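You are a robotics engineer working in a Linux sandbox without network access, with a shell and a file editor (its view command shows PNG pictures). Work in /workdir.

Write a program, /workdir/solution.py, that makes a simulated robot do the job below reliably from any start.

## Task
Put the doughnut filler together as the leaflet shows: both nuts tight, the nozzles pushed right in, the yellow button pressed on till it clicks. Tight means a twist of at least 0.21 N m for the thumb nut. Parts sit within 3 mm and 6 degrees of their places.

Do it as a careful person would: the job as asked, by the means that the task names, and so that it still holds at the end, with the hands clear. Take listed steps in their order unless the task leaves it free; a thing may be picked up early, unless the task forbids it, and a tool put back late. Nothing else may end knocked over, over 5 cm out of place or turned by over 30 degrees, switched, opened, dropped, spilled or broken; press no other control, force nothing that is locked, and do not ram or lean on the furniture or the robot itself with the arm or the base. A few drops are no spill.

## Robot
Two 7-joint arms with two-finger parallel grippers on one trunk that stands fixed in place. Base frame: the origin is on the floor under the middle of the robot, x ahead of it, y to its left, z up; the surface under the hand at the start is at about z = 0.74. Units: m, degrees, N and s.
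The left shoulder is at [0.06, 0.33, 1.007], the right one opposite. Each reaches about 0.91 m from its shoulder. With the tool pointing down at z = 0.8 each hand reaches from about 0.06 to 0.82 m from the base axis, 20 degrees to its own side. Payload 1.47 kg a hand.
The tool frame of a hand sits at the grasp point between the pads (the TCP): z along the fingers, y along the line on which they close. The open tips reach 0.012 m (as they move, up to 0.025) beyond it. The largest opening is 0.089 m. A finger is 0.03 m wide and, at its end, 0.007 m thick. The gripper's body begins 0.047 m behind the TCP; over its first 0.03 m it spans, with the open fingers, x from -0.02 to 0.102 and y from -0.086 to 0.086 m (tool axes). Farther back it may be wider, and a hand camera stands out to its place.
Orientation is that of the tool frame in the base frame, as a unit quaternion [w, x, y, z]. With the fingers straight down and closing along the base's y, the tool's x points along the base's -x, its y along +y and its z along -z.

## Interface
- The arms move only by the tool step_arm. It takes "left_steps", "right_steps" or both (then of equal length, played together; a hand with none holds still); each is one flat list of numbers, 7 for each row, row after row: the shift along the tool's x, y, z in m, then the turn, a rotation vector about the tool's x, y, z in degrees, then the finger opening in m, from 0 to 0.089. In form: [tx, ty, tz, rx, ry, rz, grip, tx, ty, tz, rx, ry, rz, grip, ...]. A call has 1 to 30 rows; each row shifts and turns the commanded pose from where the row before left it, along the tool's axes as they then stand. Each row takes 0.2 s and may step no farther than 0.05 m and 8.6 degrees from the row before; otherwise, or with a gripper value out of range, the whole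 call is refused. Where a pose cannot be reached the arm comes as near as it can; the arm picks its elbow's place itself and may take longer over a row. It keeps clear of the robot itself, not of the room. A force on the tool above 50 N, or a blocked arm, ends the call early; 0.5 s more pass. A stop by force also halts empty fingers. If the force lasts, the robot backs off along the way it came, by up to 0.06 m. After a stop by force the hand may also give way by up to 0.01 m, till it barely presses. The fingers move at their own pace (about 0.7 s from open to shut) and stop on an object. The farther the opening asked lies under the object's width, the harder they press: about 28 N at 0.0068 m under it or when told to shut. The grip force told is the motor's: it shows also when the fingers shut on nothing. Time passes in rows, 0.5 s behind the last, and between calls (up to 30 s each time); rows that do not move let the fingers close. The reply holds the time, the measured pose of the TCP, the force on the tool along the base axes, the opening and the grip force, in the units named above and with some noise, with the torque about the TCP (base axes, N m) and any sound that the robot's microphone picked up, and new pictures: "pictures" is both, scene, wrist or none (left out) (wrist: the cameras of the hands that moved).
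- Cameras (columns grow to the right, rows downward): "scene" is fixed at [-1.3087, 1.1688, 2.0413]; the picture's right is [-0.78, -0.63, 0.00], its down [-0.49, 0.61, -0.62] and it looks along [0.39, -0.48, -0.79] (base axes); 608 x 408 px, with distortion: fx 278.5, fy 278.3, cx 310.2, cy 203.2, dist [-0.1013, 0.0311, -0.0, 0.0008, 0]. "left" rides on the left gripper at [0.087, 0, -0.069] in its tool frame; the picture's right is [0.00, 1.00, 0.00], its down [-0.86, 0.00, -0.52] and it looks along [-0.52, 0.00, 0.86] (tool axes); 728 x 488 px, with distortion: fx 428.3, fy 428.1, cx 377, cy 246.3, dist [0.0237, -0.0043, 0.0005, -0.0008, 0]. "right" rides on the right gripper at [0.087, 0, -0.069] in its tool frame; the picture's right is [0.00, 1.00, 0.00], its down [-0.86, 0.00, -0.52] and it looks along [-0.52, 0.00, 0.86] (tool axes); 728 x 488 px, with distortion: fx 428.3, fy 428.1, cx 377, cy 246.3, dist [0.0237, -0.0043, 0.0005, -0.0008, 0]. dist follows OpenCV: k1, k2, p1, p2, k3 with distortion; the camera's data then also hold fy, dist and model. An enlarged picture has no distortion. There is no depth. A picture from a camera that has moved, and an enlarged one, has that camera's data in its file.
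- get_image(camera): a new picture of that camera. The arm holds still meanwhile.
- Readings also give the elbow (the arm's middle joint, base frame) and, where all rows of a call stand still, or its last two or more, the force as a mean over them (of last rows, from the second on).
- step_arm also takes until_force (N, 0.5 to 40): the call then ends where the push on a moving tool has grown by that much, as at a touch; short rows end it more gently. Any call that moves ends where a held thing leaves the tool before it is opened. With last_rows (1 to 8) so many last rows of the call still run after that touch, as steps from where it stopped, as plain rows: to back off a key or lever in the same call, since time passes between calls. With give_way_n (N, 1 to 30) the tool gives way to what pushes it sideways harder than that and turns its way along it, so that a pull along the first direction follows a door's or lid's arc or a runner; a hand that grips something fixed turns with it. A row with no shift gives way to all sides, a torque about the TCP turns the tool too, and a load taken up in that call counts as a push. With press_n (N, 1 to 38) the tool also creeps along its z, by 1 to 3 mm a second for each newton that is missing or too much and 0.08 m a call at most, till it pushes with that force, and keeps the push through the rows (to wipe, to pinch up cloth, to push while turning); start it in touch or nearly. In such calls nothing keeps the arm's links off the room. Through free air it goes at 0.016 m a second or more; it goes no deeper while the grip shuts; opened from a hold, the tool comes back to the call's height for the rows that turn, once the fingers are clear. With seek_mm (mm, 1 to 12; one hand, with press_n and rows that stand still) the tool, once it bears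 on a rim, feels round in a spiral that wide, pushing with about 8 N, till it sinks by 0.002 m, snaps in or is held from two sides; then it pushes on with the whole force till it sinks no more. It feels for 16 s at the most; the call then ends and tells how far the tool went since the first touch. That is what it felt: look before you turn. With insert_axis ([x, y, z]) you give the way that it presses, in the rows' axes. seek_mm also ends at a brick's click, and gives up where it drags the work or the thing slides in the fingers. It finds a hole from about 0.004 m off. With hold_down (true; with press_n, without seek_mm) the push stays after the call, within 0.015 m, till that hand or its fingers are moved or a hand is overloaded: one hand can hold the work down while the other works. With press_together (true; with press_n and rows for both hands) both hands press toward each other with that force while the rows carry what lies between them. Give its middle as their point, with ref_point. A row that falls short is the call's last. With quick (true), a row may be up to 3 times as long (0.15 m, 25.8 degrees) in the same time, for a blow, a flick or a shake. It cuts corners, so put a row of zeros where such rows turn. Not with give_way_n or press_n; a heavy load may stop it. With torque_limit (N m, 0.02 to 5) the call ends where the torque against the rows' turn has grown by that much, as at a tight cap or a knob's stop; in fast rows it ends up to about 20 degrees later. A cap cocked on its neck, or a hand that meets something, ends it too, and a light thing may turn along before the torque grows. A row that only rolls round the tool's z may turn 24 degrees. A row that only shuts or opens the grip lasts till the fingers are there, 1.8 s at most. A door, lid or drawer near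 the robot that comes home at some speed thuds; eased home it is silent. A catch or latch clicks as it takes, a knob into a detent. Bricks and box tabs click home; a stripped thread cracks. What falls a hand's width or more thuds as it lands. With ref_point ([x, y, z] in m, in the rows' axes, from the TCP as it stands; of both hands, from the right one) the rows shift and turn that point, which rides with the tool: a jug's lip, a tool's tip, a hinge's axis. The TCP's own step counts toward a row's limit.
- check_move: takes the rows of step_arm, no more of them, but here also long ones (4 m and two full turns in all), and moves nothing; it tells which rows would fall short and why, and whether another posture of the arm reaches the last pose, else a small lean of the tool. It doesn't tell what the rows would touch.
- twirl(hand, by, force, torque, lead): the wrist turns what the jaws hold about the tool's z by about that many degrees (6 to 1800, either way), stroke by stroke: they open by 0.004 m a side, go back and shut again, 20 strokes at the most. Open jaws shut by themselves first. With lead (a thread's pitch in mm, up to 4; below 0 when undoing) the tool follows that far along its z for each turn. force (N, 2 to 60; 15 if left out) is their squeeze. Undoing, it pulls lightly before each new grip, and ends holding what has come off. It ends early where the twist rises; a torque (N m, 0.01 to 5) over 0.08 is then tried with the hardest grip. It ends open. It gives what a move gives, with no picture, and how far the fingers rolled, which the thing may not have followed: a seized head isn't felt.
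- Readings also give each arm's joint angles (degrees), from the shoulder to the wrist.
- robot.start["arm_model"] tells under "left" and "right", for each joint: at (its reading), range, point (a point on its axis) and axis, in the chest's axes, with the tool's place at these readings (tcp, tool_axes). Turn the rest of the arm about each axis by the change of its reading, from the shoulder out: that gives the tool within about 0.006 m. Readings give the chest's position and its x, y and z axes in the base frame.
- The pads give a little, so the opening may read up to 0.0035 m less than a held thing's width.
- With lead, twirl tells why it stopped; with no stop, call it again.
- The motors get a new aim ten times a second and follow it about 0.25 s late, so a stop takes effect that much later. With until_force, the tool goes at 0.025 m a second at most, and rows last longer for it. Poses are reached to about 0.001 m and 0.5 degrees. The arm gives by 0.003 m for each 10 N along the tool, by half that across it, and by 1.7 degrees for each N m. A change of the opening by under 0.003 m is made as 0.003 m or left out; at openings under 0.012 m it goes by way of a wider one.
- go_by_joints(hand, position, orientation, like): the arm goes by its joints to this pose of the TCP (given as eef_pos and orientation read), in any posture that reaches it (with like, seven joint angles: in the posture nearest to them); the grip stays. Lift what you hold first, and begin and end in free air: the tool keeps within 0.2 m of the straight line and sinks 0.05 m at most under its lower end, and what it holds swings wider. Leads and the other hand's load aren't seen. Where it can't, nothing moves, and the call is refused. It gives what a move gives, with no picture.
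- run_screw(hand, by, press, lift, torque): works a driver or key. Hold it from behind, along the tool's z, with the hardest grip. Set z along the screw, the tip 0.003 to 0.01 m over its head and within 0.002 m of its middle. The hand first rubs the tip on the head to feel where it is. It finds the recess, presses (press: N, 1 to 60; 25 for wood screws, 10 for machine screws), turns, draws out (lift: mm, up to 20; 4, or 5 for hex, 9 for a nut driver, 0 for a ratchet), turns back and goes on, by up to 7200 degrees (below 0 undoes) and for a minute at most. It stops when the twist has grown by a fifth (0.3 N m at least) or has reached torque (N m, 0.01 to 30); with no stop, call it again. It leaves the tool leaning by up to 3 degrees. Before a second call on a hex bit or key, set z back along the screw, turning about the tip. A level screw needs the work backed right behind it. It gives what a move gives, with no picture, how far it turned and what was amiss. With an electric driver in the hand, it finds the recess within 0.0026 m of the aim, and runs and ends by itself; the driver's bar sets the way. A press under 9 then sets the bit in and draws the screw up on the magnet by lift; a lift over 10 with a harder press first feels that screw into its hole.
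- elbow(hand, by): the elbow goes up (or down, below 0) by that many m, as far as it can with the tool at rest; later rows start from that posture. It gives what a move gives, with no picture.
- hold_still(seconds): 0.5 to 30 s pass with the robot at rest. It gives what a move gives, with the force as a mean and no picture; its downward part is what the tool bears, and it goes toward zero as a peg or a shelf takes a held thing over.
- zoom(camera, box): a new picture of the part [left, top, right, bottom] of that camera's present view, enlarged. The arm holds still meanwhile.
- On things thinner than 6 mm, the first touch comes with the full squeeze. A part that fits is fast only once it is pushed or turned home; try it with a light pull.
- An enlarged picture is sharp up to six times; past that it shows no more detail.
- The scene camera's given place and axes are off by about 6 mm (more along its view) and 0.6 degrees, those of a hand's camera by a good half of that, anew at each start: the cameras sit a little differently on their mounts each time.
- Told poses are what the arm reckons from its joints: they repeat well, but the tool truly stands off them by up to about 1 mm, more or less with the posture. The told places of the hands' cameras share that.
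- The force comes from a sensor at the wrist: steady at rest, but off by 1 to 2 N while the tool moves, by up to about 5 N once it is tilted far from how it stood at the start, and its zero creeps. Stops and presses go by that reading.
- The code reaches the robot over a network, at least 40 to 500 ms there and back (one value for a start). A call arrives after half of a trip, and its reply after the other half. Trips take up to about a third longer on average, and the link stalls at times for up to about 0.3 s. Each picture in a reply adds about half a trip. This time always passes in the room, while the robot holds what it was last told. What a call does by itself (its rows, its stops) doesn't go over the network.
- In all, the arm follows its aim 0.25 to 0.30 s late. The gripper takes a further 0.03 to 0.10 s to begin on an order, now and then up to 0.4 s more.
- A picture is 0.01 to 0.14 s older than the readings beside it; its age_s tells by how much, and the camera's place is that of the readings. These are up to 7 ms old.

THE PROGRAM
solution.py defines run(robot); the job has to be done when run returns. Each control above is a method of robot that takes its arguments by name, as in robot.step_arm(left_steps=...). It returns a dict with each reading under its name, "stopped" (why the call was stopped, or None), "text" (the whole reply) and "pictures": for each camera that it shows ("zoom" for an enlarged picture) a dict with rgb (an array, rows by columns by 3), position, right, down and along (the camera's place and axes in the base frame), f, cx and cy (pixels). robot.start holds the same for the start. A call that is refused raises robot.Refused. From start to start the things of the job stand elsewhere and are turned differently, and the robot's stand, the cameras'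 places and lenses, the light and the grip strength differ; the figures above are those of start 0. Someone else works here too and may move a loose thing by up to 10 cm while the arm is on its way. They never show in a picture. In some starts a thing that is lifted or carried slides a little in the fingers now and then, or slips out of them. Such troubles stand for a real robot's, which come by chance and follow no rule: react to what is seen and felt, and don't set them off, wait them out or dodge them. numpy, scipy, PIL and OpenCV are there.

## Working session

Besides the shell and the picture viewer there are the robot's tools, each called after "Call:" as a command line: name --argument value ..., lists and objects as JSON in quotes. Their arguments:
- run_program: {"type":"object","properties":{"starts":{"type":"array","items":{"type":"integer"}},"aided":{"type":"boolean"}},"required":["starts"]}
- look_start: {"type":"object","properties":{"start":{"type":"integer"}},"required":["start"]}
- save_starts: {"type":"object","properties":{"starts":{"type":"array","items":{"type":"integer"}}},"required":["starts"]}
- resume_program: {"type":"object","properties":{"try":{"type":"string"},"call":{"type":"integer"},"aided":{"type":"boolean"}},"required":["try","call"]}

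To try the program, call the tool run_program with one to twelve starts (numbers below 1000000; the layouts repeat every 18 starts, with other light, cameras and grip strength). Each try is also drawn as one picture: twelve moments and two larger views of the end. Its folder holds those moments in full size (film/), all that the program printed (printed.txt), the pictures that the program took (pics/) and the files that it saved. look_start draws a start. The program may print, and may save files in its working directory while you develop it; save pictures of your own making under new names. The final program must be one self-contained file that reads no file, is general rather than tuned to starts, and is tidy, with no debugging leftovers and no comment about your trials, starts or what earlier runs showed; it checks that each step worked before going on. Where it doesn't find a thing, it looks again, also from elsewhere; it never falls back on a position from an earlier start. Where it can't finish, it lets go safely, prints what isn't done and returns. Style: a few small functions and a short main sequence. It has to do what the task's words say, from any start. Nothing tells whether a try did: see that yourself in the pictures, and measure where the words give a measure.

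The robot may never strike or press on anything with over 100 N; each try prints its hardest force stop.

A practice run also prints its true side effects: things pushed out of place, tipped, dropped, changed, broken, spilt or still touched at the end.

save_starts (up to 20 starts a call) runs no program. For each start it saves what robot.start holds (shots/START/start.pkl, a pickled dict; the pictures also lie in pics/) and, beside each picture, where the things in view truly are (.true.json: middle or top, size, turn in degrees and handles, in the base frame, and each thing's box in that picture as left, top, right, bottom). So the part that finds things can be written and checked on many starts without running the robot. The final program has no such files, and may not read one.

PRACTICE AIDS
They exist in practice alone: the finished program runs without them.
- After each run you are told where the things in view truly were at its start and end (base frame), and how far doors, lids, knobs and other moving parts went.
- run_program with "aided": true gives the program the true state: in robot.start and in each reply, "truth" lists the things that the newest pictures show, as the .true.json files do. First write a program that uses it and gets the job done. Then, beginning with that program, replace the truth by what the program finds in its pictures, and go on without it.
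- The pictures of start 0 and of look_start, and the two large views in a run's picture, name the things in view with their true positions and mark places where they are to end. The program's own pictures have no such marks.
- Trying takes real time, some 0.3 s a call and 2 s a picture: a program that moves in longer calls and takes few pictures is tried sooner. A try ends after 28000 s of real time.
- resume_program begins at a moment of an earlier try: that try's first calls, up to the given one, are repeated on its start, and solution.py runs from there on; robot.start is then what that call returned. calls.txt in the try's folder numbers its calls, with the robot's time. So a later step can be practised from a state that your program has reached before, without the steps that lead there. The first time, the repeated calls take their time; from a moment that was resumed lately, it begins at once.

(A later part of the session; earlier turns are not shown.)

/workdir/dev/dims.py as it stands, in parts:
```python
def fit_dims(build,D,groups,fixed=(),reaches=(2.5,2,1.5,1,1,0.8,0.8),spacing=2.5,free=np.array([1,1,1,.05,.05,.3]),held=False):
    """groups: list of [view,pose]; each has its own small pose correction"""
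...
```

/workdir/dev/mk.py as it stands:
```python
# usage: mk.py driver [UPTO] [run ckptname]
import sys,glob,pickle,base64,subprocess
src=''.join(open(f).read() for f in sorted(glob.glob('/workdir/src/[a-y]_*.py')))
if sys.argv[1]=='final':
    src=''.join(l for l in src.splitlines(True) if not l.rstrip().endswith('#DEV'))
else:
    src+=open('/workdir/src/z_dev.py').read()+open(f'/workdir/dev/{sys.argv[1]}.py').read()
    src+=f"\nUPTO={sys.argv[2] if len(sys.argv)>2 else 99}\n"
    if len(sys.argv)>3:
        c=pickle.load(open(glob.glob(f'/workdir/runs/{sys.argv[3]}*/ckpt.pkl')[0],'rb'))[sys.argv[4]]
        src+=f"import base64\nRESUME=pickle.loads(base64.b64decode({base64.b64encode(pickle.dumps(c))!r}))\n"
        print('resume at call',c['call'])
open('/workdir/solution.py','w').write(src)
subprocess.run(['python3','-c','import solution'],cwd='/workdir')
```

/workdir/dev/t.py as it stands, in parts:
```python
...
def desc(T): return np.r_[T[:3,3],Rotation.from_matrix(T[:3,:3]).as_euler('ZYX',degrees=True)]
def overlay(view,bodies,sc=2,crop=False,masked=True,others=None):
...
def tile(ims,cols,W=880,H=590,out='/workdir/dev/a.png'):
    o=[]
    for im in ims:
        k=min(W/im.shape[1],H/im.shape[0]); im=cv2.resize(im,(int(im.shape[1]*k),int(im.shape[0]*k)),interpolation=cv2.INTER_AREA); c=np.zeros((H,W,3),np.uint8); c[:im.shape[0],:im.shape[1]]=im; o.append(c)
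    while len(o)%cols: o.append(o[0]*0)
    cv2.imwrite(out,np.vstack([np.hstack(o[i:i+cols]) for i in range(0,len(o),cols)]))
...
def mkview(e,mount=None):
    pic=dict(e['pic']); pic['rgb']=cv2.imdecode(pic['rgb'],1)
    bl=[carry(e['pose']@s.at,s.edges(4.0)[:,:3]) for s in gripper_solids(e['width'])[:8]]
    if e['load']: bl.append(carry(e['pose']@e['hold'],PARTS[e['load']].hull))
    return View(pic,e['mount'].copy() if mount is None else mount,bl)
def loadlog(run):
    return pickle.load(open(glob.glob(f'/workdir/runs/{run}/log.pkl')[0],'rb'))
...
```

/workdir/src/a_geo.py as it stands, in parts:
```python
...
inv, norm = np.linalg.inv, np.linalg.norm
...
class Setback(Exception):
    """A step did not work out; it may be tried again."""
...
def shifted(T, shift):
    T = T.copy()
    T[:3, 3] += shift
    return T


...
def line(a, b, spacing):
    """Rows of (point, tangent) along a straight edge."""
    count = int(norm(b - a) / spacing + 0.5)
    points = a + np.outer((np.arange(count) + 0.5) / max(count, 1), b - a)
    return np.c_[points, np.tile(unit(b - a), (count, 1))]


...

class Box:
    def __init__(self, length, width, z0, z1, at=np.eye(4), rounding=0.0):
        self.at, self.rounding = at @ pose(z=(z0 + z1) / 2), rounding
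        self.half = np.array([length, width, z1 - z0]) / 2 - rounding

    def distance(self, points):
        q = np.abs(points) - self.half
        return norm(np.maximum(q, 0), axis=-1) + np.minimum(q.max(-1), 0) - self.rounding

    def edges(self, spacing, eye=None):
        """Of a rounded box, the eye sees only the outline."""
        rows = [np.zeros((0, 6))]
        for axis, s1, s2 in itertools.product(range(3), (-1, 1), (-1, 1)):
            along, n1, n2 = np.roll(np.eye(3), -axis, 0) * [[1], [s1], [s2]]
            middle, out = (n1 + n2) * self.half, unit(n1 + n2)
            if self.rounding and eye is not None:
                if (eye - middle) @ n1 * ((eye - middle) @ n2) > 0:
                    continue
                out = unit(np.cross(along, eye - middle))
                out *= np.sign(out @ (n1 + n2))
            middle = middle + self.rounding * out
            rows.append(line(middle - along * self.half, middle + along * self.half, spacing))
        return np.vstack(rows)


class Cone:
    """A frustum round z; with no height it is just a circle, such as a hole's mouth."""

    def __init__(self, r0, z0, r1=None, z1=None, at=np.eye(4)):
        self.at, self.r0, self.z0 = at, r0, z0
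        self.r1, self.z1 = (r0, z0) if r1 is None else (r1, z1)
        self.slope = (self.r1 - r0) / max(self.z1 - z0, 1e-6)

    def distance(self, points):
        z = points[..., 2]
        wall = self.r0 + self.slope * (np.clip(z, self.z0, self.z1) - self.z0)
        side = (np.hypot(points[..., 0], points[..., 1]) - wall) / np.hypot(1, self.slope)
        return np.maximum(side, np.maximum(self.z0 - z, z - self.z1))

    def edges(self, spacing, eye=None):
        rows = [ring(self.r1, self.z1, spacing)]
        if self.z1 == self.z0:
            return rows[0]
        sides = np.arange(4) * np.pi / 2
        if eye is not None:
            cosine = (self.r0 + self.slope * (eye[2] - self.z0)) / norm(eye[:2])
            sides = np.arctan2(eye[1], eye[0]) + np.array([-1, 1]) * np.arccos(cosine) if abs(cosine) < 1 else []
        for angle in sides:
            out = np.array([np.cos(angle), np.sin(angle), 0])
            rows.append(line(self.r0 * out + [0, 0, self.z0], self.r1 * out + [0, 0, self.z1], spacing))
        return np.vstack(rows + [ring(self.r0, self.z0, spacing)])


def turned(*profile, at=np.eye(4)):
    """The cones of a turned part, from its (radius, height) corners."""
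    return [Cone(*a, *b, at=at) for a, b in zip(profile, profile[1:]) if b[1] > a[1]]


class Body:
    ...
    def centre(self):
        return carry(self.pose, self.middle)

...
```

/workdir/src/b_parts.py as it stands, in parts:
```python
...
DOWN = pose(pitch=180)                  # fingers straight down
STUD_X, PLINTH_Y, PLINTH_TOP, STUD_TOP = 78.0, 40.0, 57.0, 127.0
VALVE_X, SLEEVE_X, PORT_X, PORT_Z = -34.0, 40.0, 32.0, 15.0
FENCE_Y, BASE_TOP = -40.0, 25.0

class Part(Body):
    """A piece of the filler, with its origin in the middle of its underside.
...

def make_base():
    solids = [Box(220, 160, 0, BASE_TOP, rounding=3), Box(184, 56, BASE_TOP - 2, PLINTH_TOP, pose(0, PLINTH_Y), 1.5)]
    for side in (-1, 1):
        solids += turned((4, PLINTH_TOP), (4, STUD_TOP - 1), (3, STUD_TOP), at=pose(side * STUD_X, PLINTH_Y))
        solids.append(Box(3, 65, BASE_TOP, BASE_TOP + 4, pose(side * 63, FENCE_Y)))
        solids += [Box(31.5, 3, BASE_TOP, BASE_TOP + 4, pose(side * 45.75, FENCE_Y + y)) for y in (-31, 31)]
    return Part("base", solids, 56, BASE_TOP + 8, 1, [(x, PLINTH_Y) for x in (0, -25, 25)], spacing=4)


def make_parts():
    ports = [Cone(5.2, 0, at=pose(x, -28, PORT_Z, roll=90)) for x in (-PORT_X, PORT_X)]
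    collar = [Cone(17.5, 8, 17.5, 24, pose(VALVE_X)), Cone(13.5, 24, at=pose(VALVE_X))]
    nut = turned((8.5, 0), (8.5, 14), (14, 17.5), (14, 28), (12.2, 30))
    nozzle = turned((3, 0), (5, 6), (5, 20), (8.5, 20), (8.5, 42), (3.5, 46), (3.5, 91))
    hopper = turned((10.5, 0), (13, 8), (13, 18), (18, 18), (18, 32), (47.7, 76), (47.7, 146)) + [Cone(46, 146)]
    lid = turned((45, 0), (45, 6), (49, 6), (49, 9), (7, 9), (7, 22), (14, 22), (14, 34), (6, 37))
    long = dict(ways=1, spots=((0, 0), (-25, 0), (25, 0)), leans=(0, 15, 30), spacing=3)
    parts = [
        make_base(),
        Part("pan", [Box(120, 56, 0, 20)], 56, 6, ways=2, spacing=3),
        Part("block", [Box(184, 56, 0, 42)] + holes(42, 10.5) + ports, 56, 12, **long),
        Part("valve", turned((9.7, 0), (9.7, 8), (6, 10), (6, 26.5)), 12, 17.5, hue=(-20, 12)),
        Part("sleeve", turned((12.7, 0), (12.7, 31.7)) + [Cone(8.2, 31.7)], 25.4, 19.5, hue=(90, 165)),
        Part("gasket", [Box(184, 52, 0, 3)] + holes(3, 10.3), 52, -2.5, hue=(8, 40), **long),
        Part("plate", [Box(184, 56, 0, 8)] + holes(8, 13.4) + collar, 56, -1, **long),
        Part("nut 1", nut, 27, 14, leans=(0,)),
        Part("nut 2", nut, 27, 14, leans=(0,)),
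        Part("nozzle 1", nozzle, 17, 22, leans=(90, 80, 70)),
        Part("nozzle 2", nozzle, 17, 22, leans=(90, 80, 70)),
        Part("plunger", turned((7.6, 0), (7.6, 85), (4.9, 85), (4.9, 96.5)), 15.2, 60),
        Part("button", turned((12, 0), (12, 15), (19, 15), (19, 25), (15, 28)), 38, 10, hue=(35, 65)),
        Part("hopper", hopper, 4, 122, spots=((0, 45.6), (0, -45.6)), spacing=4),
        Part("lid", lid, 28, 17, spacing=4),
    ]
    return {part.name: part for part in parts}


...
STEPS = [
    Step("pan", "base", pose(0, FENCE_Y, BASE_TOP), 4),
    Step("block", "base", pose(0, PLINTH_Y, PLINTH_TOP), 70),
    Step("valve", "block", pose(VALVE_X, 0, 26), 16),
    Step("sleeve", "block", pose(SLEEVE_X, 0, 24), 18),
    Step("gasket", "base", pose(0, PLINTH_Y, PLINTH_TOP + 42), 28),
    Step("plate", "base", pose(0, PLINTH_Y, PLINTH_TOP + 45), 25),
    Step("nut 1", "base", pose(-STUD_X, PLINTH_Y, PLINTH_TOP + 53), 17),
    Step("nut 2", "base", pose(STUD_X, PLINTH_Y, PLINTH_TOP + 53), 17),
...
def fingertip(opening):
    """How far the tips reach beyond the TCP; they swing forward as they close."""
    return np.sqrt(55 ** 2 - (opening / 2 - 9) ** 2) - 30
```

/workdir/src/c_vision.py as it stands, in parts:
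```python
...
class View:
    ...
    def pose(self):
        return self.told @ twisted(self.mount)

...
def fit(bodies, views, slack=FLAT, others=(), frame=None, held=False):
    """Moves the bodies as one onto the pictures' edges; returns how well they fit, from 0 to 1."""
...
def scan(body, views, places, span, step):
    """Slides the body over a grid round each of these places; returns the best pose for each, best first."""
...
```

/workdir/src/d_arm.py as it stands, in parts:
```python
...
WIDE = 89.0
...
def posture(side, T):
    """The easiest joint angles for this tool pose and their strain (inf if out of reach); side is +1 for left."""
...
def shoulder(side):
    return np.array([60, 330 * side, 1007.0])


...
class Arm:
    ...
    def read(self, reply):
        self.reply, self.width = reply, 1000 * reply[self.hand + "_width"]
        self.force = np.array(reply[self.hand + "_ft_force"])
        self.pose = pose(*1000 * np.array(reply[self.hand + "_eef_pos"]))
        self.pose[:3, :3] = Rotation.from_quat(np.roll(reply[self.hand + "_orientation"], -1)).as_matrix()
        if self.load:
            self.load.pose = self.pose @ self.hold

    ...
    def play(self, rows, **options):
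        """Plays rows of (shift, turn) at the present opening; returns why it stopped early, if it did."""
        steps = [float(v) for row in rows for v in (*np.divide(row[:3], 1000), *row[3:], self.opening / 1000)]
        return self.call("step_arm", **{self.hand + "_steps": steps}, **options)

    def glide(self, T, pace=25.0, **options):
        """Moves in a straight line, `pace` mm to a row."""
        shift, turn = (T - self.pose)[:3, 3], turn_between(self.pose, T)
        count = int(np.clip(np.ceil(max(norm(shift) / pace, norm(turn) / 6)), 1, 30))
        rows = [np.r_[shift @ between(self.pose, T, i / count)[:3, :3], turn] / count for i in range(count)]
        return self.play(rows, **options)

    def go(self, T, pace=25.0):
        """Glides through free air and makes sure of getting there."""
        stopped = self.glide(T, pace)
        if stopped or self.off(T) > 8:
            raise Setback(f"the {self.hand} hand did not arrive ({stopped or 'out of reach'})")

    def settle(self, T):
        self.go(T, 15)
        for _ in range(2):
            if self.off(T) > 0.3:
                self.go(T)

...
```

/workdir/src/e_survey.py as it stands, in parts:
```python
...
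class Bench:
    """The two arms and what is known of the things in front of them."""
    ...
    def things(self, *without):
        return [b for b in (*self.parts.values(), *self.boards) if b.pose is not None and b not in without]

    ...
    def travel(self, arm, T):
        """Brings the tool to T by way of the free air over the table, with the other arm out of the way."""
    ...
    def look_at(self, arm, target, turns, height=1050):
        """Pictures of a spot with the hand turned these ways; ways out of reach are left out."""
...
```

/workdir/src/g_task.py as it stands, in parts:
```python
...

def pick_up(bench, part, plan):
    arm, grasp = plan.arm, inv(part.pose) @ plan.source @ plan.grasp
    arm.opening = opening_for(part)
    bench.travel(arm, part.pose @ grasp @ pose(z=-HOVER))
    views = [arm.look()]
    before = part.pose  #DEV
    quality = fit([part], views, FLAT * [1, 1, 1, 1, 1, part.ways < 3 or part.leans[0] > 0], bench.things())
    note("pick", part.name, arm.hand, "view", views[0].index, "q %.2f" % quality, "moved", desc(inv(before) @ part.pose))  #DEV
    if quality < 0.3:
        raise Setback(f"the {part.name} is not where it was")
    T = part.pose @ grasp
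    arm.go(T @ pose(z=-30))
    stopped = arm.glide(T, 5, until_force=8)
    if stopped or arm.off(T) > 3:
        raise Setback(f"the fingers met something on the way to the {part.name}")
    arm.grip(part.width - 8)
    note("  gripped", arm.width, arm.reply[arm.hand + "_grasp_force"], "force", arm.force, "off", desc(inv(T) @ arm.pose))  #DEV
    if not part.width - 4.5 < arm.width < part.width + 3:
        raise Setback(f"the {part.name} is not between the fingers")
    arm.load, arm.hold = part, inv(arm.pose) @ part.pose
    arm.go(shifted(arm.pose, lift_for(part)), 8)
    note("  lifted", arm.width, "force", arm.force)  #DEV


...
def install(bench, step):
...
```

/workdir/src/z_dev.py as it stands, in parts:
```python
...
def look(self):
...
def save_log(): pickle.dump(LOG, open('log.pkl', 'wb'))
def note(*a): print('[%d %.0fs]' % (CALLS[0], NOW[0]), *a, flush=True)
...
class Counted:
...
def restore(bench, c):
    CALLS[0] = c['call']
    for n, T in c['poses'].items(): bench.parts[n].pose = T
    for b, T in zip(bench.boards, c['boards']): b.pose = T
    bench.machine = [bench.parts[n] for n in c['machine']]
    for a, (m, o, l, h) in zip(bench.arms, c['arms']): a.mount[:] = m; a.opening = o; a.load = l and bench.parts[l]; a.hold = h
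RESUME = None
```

View /workdir/dev/a.png

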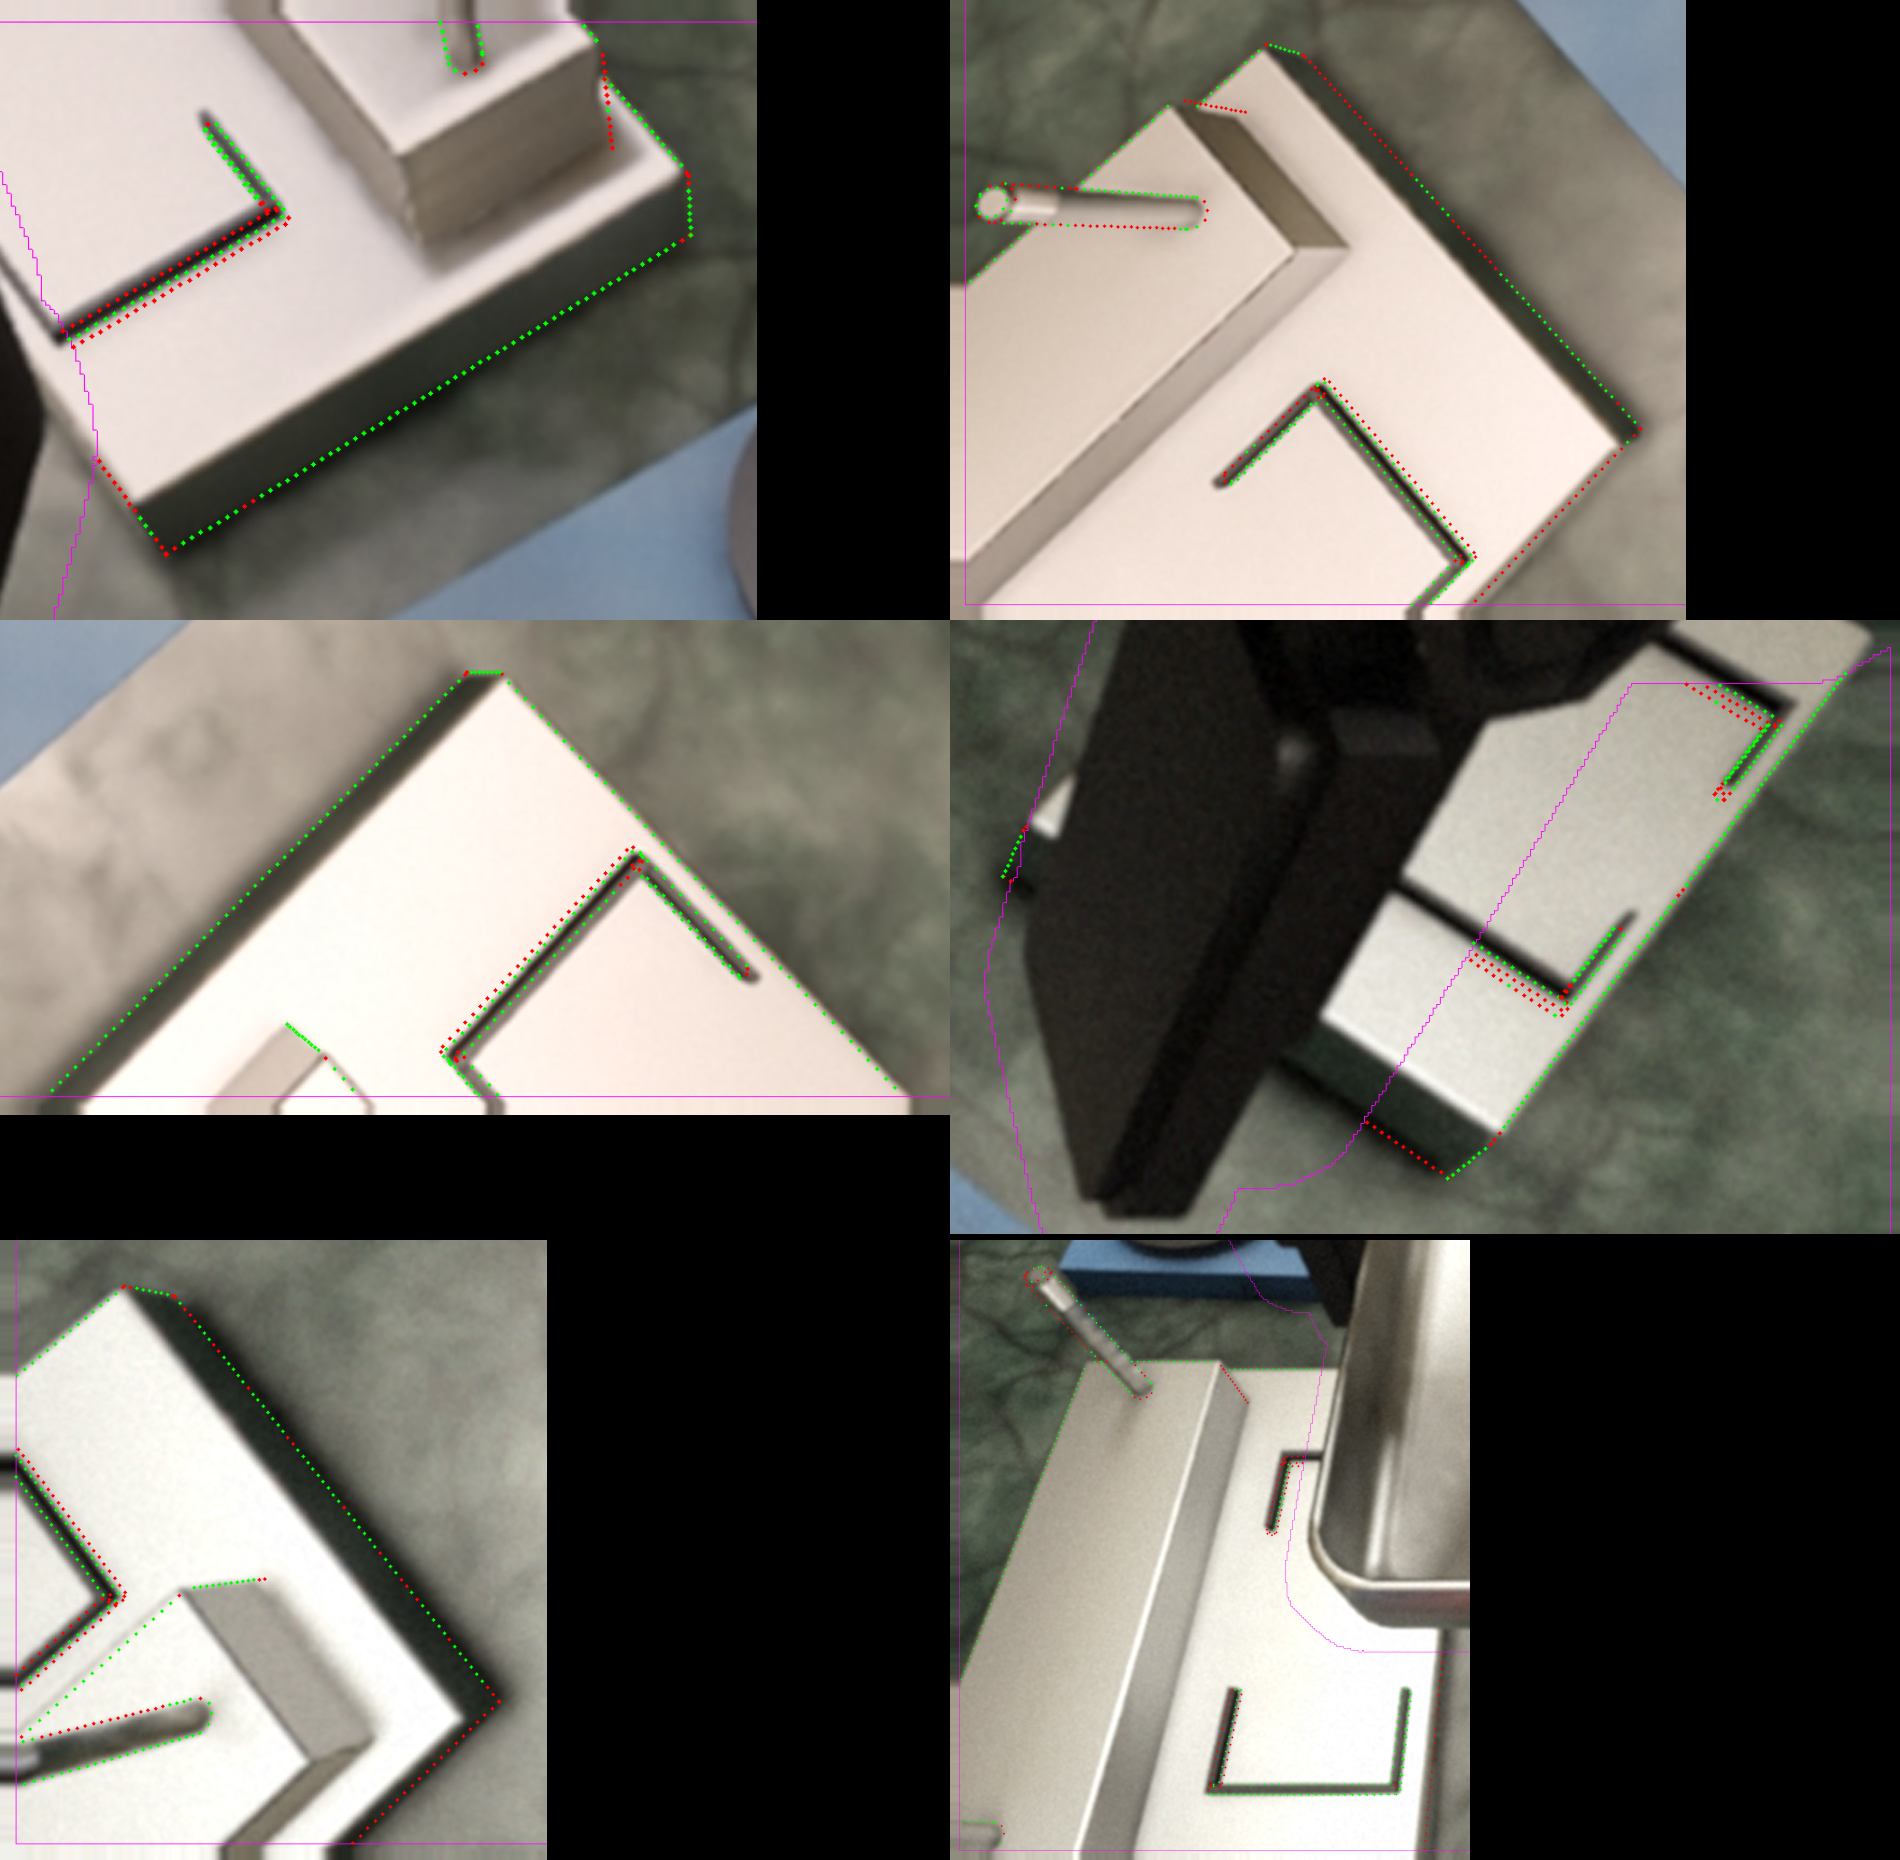

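```bash
cd /workdir && cat > dev/r3.py <<'EOF'
def run(robot):
    bench=Bench(Counted(robot))
    try:
        restore(bench,RESUME)
        B=pose(451,-6.2,740,-89); bench.parts['base'].pose=B; arm=bench.arms[0]
        arm.opening=0
        for k,(name,x,y,z) in enumerate((('table',0,-110,0),('deck',0,-40,28),('fence',-63,-40,32),('plinth',0,40,57),('stud',-78,40,127),('table',0,110,0))):
            T=B@pose(x,y,z+fingertip(0)+8,180)@DOWN
            if k==0: bench.travel(arm,shifted(T,[0,0,30]))
            else:
                arm.go(shifted(arm.pose,[0,0,930-arm.pose[2,3]])); arm.go(shifted(T,[0,0,930-T[2,3]]))
            arm.settle(T)
            arm.glide(shifted(T,[0,0,-16]),1,until_force=5)
            a=arm.pose[2,3]
            arm.play(np.zeros((12,6)),press_n=5)
            note(name,'touch %.2f'%(a-fingertip(0)-740),'press %.2f'%(arm.pose[2,3]-fingertip(0)-740),arm.reply.get('left_mean force'))
        arm.opening=WIDE
        for turn in (-135,-90,-45,0,45,90,135,180):
            for pitch in (0,):
                T=B@pose(0,0,60,turn)@pose(-70,0,120)@DOWN
                if posture(1,T)[1]<3:
                    bench.travel(arm,T); v=arm.look(); note(turn,v.index)
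    except Setback as e: traceback.print_exc(); note('SETBACK',e)
    finally: save_log()
EOF
python3 dev/mk.py r3 99 011_start13 pan
```

```text
resume at call 46
```

Call:
resume_program --try "011_start13" --call 46

```text
start 13: the program ran to its end; ended at 229 s after 82 calls; force stops 0; side effects: none; picture: runs/012_start13/film.png
truly, at the start (base frame, m): doughnut filler base middle [0.451, -0.006, 0.804], turned -89.0 degrees; drip pan middle [0.289, -0.245, 0.772], turned -91.0 degrees; pump block middle [0.56, 0.329, 0.783], turned -91.0 degrees; green sleeve middle [0.364, -0.376, 0.778], turned -91.0 degrees; gasket middle [0.372, 0.332, 0.771], turned -91.0 degrees; head plate middle [0.464, 0.331, 0.782], turned -91.0 degrees; custard hopper middle [0.519, -0.37, 0.817], turned -91.0 degrees; hopper lid middle [0.522, -0.23, 0.78], turned -91.0 degrees; plunger middle [0.425, -0.328, 0.792], turned -91.0 degrees; filling nozzle middle [0.641, 0.398, 0.779], turned -1.0 degrees; filling nozzle middle [0.639, 0.27, 0.779], turned -1.0 degrees; thumb nut middle [0.367, -0.206, 0.77], turned -91.0 degrees; thumb nut middle [0.366, -0.281, 0.77], turned -91.0 degrees; plunger button middle [0.425, -0.248, 0.776], turned -91.0 degrees; drying board middle [0.415, -0.298, 0.751], turned -91.0 degrees; drying board middle [0.5, 0.33, 0.761], turned -91.0 degrees
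truly, at the end (base frame, m): doughnut filler base middle [0.45, -0.006, 0.804], turned -89.0 degrees; drip pan middle [0.289, -0.245, 0.772], turned -91.0 degrees; pump block middle [0.56, 0.329, 0.783], turned -91.0 degrees; gasket middle [0.372, 0.332, 0.771], turned -91.0 degrees; head plate middle [0.464, 0.331, 0.782], turned -91.0 degrees; custard hopper middle [0.519, -0.37, 0.817], turned -91.0 degrees; hopper lid middle [0.522, -0.23, 0.78], turned -91.0 degrees; plunger middle [0.425, -0.328, 0.792], turned -91.0 degrees; filling nozzle middle [0.641, 0.398, 0.779], turned -1.0 degrees; filling nozzle middle [0.639, 0.27, 0.779], turned -1.0 degrees; plunger button middle [0.425, -0.248, 0.776], turned -91.0 degrees; drying board middle [0.415, -0.298, 0.751], turned -91.0 degrees; drying board middle [0.5, 0.33, 0.761], turned -91.0 degrees
[53 112s] table touch -0.36 press -0.36 [-1.37, 1.58, 4.95]
[60 126s] deck touch 27.74 press 27.74 [-1.37, 1.14, 4.84]
[67 139s] fence touch 33.74 press 33.74 [-1.75, -0.01, 5.08]
[74 152s] plinth touch 59.74 press 59.74 [-2.26, 1.71, 4.94]
[81 165s] stud touch 126.94 press 126.94 [-1.98, 1.41, 4.94]
[88 178s] table touch 0.74 press 0.64 [-0.04, 0.01, 4.61]
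[93 185s] -135 0
[98 190s] -90 1
[103 196s] -45 2
[108 202s] 0 3
[113 207s] 45 4
[118 218s] 90 5
[123 223s] 135 6
[128 229s] 180 7
```

```bash
cd /workdir && cat > dev/t5.py <<'EOF'
exec(open('/workdir/dev/t.py').read()); exec(open('/workdir/dev/dims.py').read())
L=loadlog('012_start13')
B=pose(450.7,-6.2,740,-89)
def build(D):
    s=[Box(D['L'],D['W'],D['z0'],28),Box(D['pl'],D['pw'],20,60,pose(0,D['py']))]
    for side in (-1,1):
        s+=turned((D['sr'],60),(D['sr'],126),(D['st'],127),at=pose(side*D['sx'],D['sy']))
        s.append(Box(D['t'],D['fw']+D['t'],28,34,pose(side*D['fx'],D['fy'])))
        s+=[Box(32,D['t'],28,34,pose(side*46,D['fy']+y*(D['fw']/2))) for y in (-1,1)]
    return s
D=dict(L=218,W=158,z0=3,pl=184,pw=56,py=40,fw=61.5,fx=62.5,fy=-40,t=3,sr=4,st=3,sx=78,sy=40)
V=[mkview(e) for e in L]
G=[[v,B.copy()] for v in V]
D,body=fit_dims(build,D,G,free=np.array([.6,.6,.6,.02,.02,.1]),reaches=(1.5,1.5,1,1,1,.8,.8))
ims=[]
for g in G:
    body.pose=g[1]; print(desc(g[1])); ims.append(overlay(g[0],[body],3,True))
tile(ims[::2],2,950,720)
EOF
python3 dev/t5.py
```

```text
{'L': 216.65, 'W': 156.57, 'z0': 1.02, 'pl': 181.98, 'pw': 53.3, 'py': 40.14, 'fw': 61.08, 'fx': 62.45, 'fy': -39.88, 't': 2.24, 'sr': 3.76, 'st': 3.72, 'sx': 78.08, 'sy': 39.92} 0.66
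[449.29  -5.85 740.26 -88.89  -0.02   0.  ]
[449.04  -5.87 739.97 -88.92  -0.    -0.01]
[449.    -6.2  740.15 -88.92  -0.01  -0.01]
[448.8   -5.67 740.53 -88.85   0.01  -0.01]
[448.96  -5.12 740.56 -88.74   0.01  -0.01]
[449.02  -5.24 740.1  -88.95   0.02  -0.  ]
[449.17  -4.9  739.15 -88.92   0.02   0.01]
[448.92  -6.02 740.3  -88.96  -0.02  -0.01]
```

View /workdir/dev/a.png

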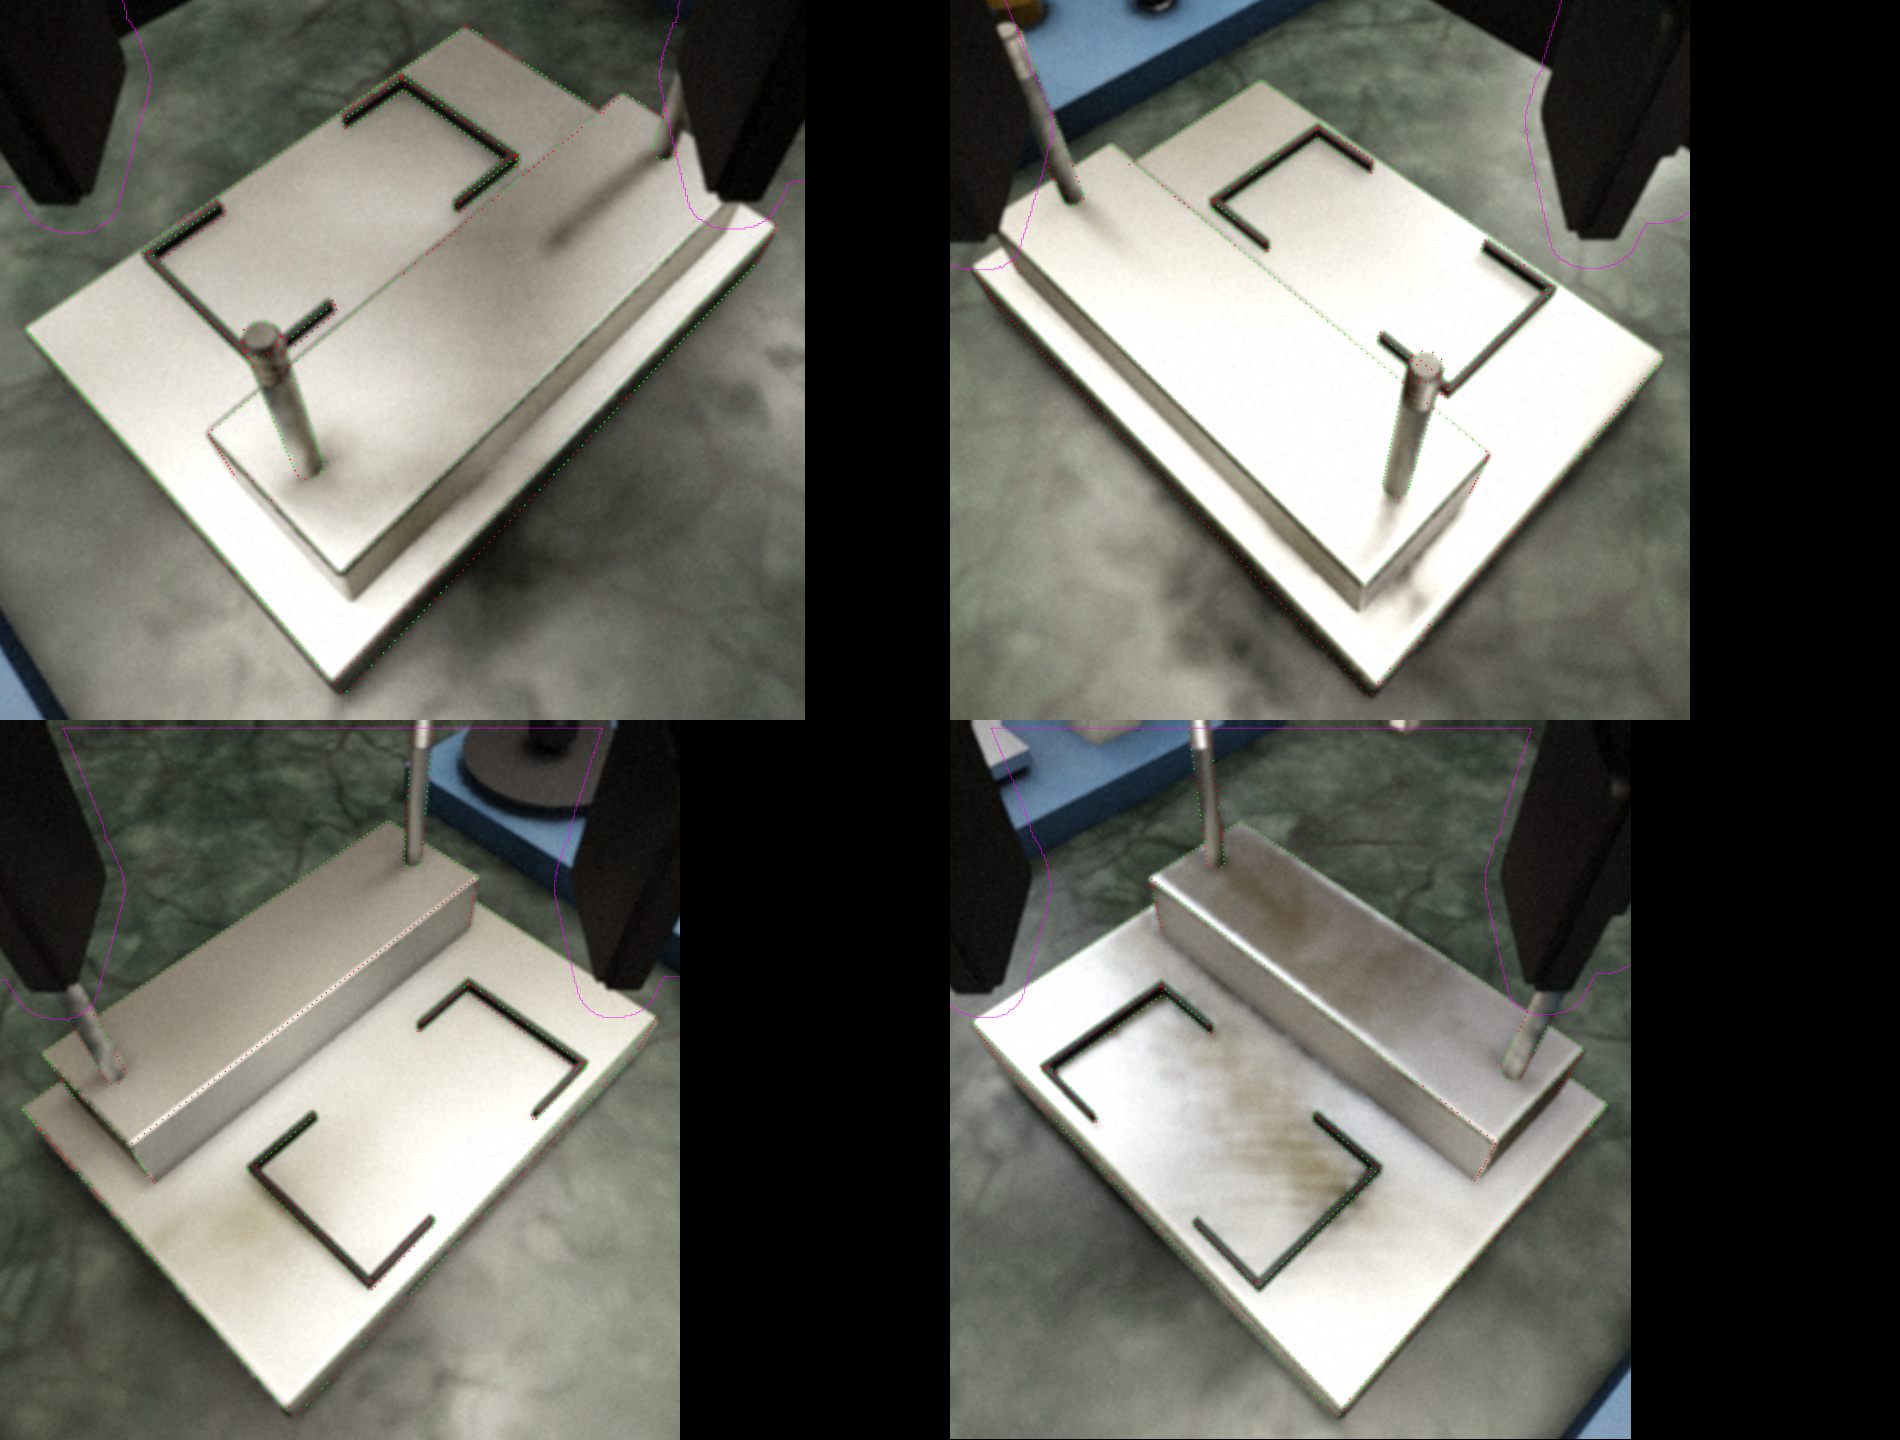

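```bash
cd /workdir && python3 - <<'EOF'
import re
def sub(f,a,b):
    s=open(f).read(); assert s.count(a)==1,(f,a,s.count(a)); open(f,'w').write(s.replace(a,b))
s=open('src/a_geo.py').read()
i=s.index('class Box:'); j=s.index('class Cone:')
s=s[:i]+'''class Box:
    """A box; of a `shiny` one, only the top's edges show well in a picture."""

    def __init__(self, length, width, z0, z1, at=np.eye(4), shiny=False):
        self.at, self.shiny = at @ pose(z=(z0 + z1) / 2), shiny
        self.half = np.array([length, width, z1 - z0]) / 2

    def distance(self, points):
        q = np.abs(points) - self.half
        return norm(np.maximum(q, 0), axis=-1) + np.minimum(q.max(-1), 0)

    def edges(self, spacing, eye=None):
        rows = []
        for axis, s1, s2 in itertools.product(range(3), (-1, 1), (-1, 1)):
            along, n1, n2 = np.roll(np.eye(3), -axis, 0) * [[1], [s1], [s2]] * self.half
            if eye is None or not self.shiny or (n1 + n2)[2] > 0:
                rows.append(line(n1 + n2 - along, n1 + n2 + along, spacing))
        return np.vstack(rows)


'''+s[j:]
open('src/a_geo.py','w').write(s)
f='src/b_parts.py'
sub(f,'78.0, 40.0, 57.0, 127.0','78.0, 40.0, 60.0, 127.0')
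sub(f,'FENCE_Y, BASE_TOP = -40.0, 25.0','FENCE_Y, DECK = -40.0, 28.0')
s=open(f).read(); i=s.index('def make_base'); j=s.index('def make_parts')
s=s[:i]+'''def make_base():
    solids = [Box(216.7, 156.6, 0, DECK, shiny=True), Box(182, 53.4, DECK, PLINTH_TOP, pose(0, PLINTH_Y), shiny=True)]
    for side in (-1, 1):
        solids.append(Cone(3.8, PLINTH_TOP, 3.8, STUD_TOP, pose(side * STUD_X, PLINTH_Y)))
        solids.append(Box(2.4, 63.5, DECK, DECK + 6, pose(side * 62.5, FENCE_Y)))
        solids += [Box(32, 2.4, DECK, DECK + 6, pose(side * 46, FENCE_Y + y)) for y in (-30.5, 30.5)]
    return Part("base", solids, 56, DECK + 8, 1, [(x, PLINTH_Y) for x in (0, -25, 25)], spacing=4)


'''+s[j:]
s=s.replace('pose(0, FENCE_Y, BASE_TOP), 4)','pose(0, FENCE_Y, DECK), 6)').replace('PLINTH_TOP), 70)','PLINTH_TOP), 67)').replace('PLINTH_TOP + 42), 28)','PLINTH_TOP + 42), 25)').replace('PLINTH_TOP + 45), 25)','PLINTH_TOP + 45), 22)').replace('PLINTH_TOP + 53), 17)','PLINTH_TOP + 53), 14)')
s=s.replace('Box(120, 56, 0, 20)]','Box(120, 56, 0, 20, shiny=True)]')
open(f,'w').write(s)
sub('src/g_task.py','''    if quality < 0.3:
        raise Setback(f"the {part.name} is not where it was")''','''    if quality < 0.3:
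        find(bench, part)
        return False''')
sub('src/g_task.py','''    note("  lifted", arm.width, "force", arm.force)  #DEV''','''    note("  lifted", arm.width, "force", arm.force)  #DEV
    return True''')
sub('src/g_task.py','''    pick_up(bench, part, plan)
''','''    if not pick_up(bench, part, plan):
        return install(bench, step)
''')
EOF
cat >> src/e_survey.py <<'EOF'


def find(bench, part):
    """Looks for a part round the spot where it was last seen."""
    spot = part.centre()
    arm = min(bench.arms, key=lambda arm: norm(shoulder(arm.side) - spot))
    arm.opening = WIDE
    views = bench.look_at(arm, spot, (-60, 60))
    turns = [0] if part.ways > 2 and part.pose[2, 2] > 0.9 else range(0, 360, 6)
    places = [pose(*spot, turn) @ pose(*-spot) @ part.pose for turn in turns]
    found = []
    for score, part.pose in scan(part, views, places, 110, 5)[:5]:
        found.append((fit([part], views, others=bench.things()), part.pose))
        note("  find", part.name, [v.index for v in views], "%.2f %.2f" % (score, found[-1][0]), desc(part.pose))  #DEV
    quality, part.pose = max(found, key=lambda item: item[0])
    if quality < 0.3:
        raise Setback(f"the {part.name} was not found")
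EOF
python3 dev/mk.py r2 6 011_start13 pan
```

```text
resume at call 46
```

Call:
resume_program --try "011_start13" --call 46

```text
start 13: the program ran to its end; ended at 335 s after 141 calls; force stops 0; side effects: pump gasket is still touched; picture: runs/013_start13/film.png
truly, at the start (base frame, m): doughnut filler base middle [0.451, -0.006, 0.804], turned -89.0 degrees; drip pan middle [0.289, -0.245, 0.772], turned -91.0 degrees; pump block middle [0.56, 0.329, 0.783], turned -91.0 degrees; green sleeve middle [0.364, -0.376, 0.778], turned -91.0 degrees; gasket middle [0.372, 0.332, 0.771], turned -91.0 degrees; head plate middle [0.464, 0.331, 0.782], turned -91.0 degrees; custard hopper middle [0.519, -0.37, 0.817], turned -91.0 degrees; hopper lid middle [0.522, -0.23, 0.78], turned -91.0 degrees; plunger middle [0.425, -0.328, 0.792], turned -91.0 degrees; filling nozzle middle [0.641, 0.398, 0.779], turned -1.0 degrees; filling nozzle middle [0.639, 0.27, 0.779], turned -1.0 degrees; thumb nut middle [0.367, -0.206, 0.77], turned -91.0 degrees; thumb nut middle [0.366, -0.281, 0.77], turned -91.0 degrees; plunger button middle [0.425, -0.248, 0.776], turned -91.0 degrees; drying board middle [0.415, -0.298, 0.751], turned -91.0 degrees; drying board middle [0.5, 0.33, 0.761], turned -91.0 degrees
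truly, at the end (base frame, m): doughnut filler base middle [0.451, -0.006, 0.804], turned -89.0 degrees; drip pan middle [0.41, -0.006, 0.778], turned 90.0 degrees; pump block middle [0.49, -0.005, 0.821], turned -89.0 degrees; gasket middle [0.49, -0.005, 0.856], turned -89.0 degrees; head plate middle [0.464, 0.331, 0.782], turned -91.0 degrees; custard hopper middle [0.519, -0.37, 0.817], turned -91.0 degrees; hopper lid middle [0.522, -0.23, 0.78], turned -91.0 degrees; plunger middle [0.425, -0.328, 0.792], turned -91.0 degrees; filling nozzle middle [0.642, 0.398, 0.779], turned -1.0 degrees; filling nozzle middle [0.64, 0.27, 0.779], turned -1.0 degrees; thumb nut middle [0.367, -0.206, 0.77], turned -91.0 degrees; plunger button middle [0.425, -0.248, 0.776], turned -91.0 degrees; drying board middle [0.415, -0.298, 0.751], turned -91.0 degrees; drying board middle [0.5, 0.33, 0.761], turned -91.0 degrees
.0003, -0.0143]
chest position: [0.0001, 0.0001, 1.0071]
chest axes: [[1.0, 0.0, 0.0], [0.0, 1.0, 0.0], [0.0, 0.0, 1.0]]
stopped in row 2 (right hand): it sank and bears again, or is held from two sides; the commanded pose is now the measured one short 0.9 off [-1.35 -1.27 -0.86 -0.26  0.74 -0.12]
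[163 288s]   placed view 18 q 0.65 moved [ 0.54  1.65 -0.    0.    0.   -0.  ]
[164 290s] == checkpoint gasket
[170 302s] pick gasket left view 19 q 0.78 moved [ 0.01  0.97  0.    0.14 -0.    0.  ]
[173 307s]   gripped 52.0 22.2 force [-0.4 -0.6  2. ] off [ 0.14  0.64 -0.89  0.08  0.49 -0.32]
[174 308s]   lifted 52.0 force [-0.7 -0.1 -0.7]
[182 318s]   machine views [20, 21] q 0.47 moved [-0.62  0.57  0.64 -0.16  0.    0.  ]
[182 318s]   hold view 21 q 0.69 slid [ 0.36  0.78 -0.4   0.1  -0.1  -0.14]
[186 324s]   lowered stopped in row 12 (left hand): the force on the tool changed by as much as was asked; the commanded pose now lies on the row's line, as far along as the tool got short 13.0 force [-0.7  0.   0.4] off [ -0.72   0.6  -12.96   0.11  -0.03  -0.23]
[187 334s]   sought time_s: 334.5
left_eef_pos: [0.489, -0.0051, 0.8735]
left_orientation: [0.012, 0.703, 0.711, 0.004]
left_ft_force: [0.1, -0.2, 0.4]
left_mean force: [0.08, 1.45, 7.55]
left_moment: [-0.01, -0.06, 0.03]
left_width: 0.052
left_grasp_force: 21.9
left_joint angles: [36.9, 18.9, 1.3, 109.0, -1.0, 50.8, 129.5]
left_elbow: [0.175, 0.2418, 1.2669]
right_eef_pos: [0.2903, -0.5001, 1.1101]
right_orientation: [-0.002, 0.707, 0.707, -0.001]
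right_ft_force: [-0.1, -0.6, -0.1]
right_mean force: [-0.19, -0.39, 0.03]
right_moment: [0.11, -0.04, -0.01]
right_width: 0.0408
right_grasp_force: 0.0
right_joint angles: [-32.4, -36.1, -2.6, 125.2, -1.5, 91.1, -124.5]
right_elbow: [-0.051, -0.262, 1.275]
left joints allow a turn about the tool's z of: [340.0, -50.0]
the left tool went since the first touch: [-0.0012, 0.0013, -0.0052]
chest position: [0.0001, 0.0001, 1.0071]
chest axes: [[1.0, 0.0, 0.0], [0.0, 1.0, 0.0], [0.0, 0.0, 1.0]]
stopped in row 2 (left hand): it sank and bears again, or is held from two sides; the commanded pose is now the measured one short 7.9 off [ 0.65 -0.79 -7.85  0.28 -1.25 -1.11]
Traceback (most recent call last):
  File "solution.py", line 1013, in run
    install(bench,step)
    ~~~~~~~^^^^^^^^^^^^
  File "solution.py", line 939, in install
    raise Setback(f"the {part.name} did not go in")
<run_path>.Setback: the gasket did not go in
[187 334s] SETBACK the gasket did not go in
```

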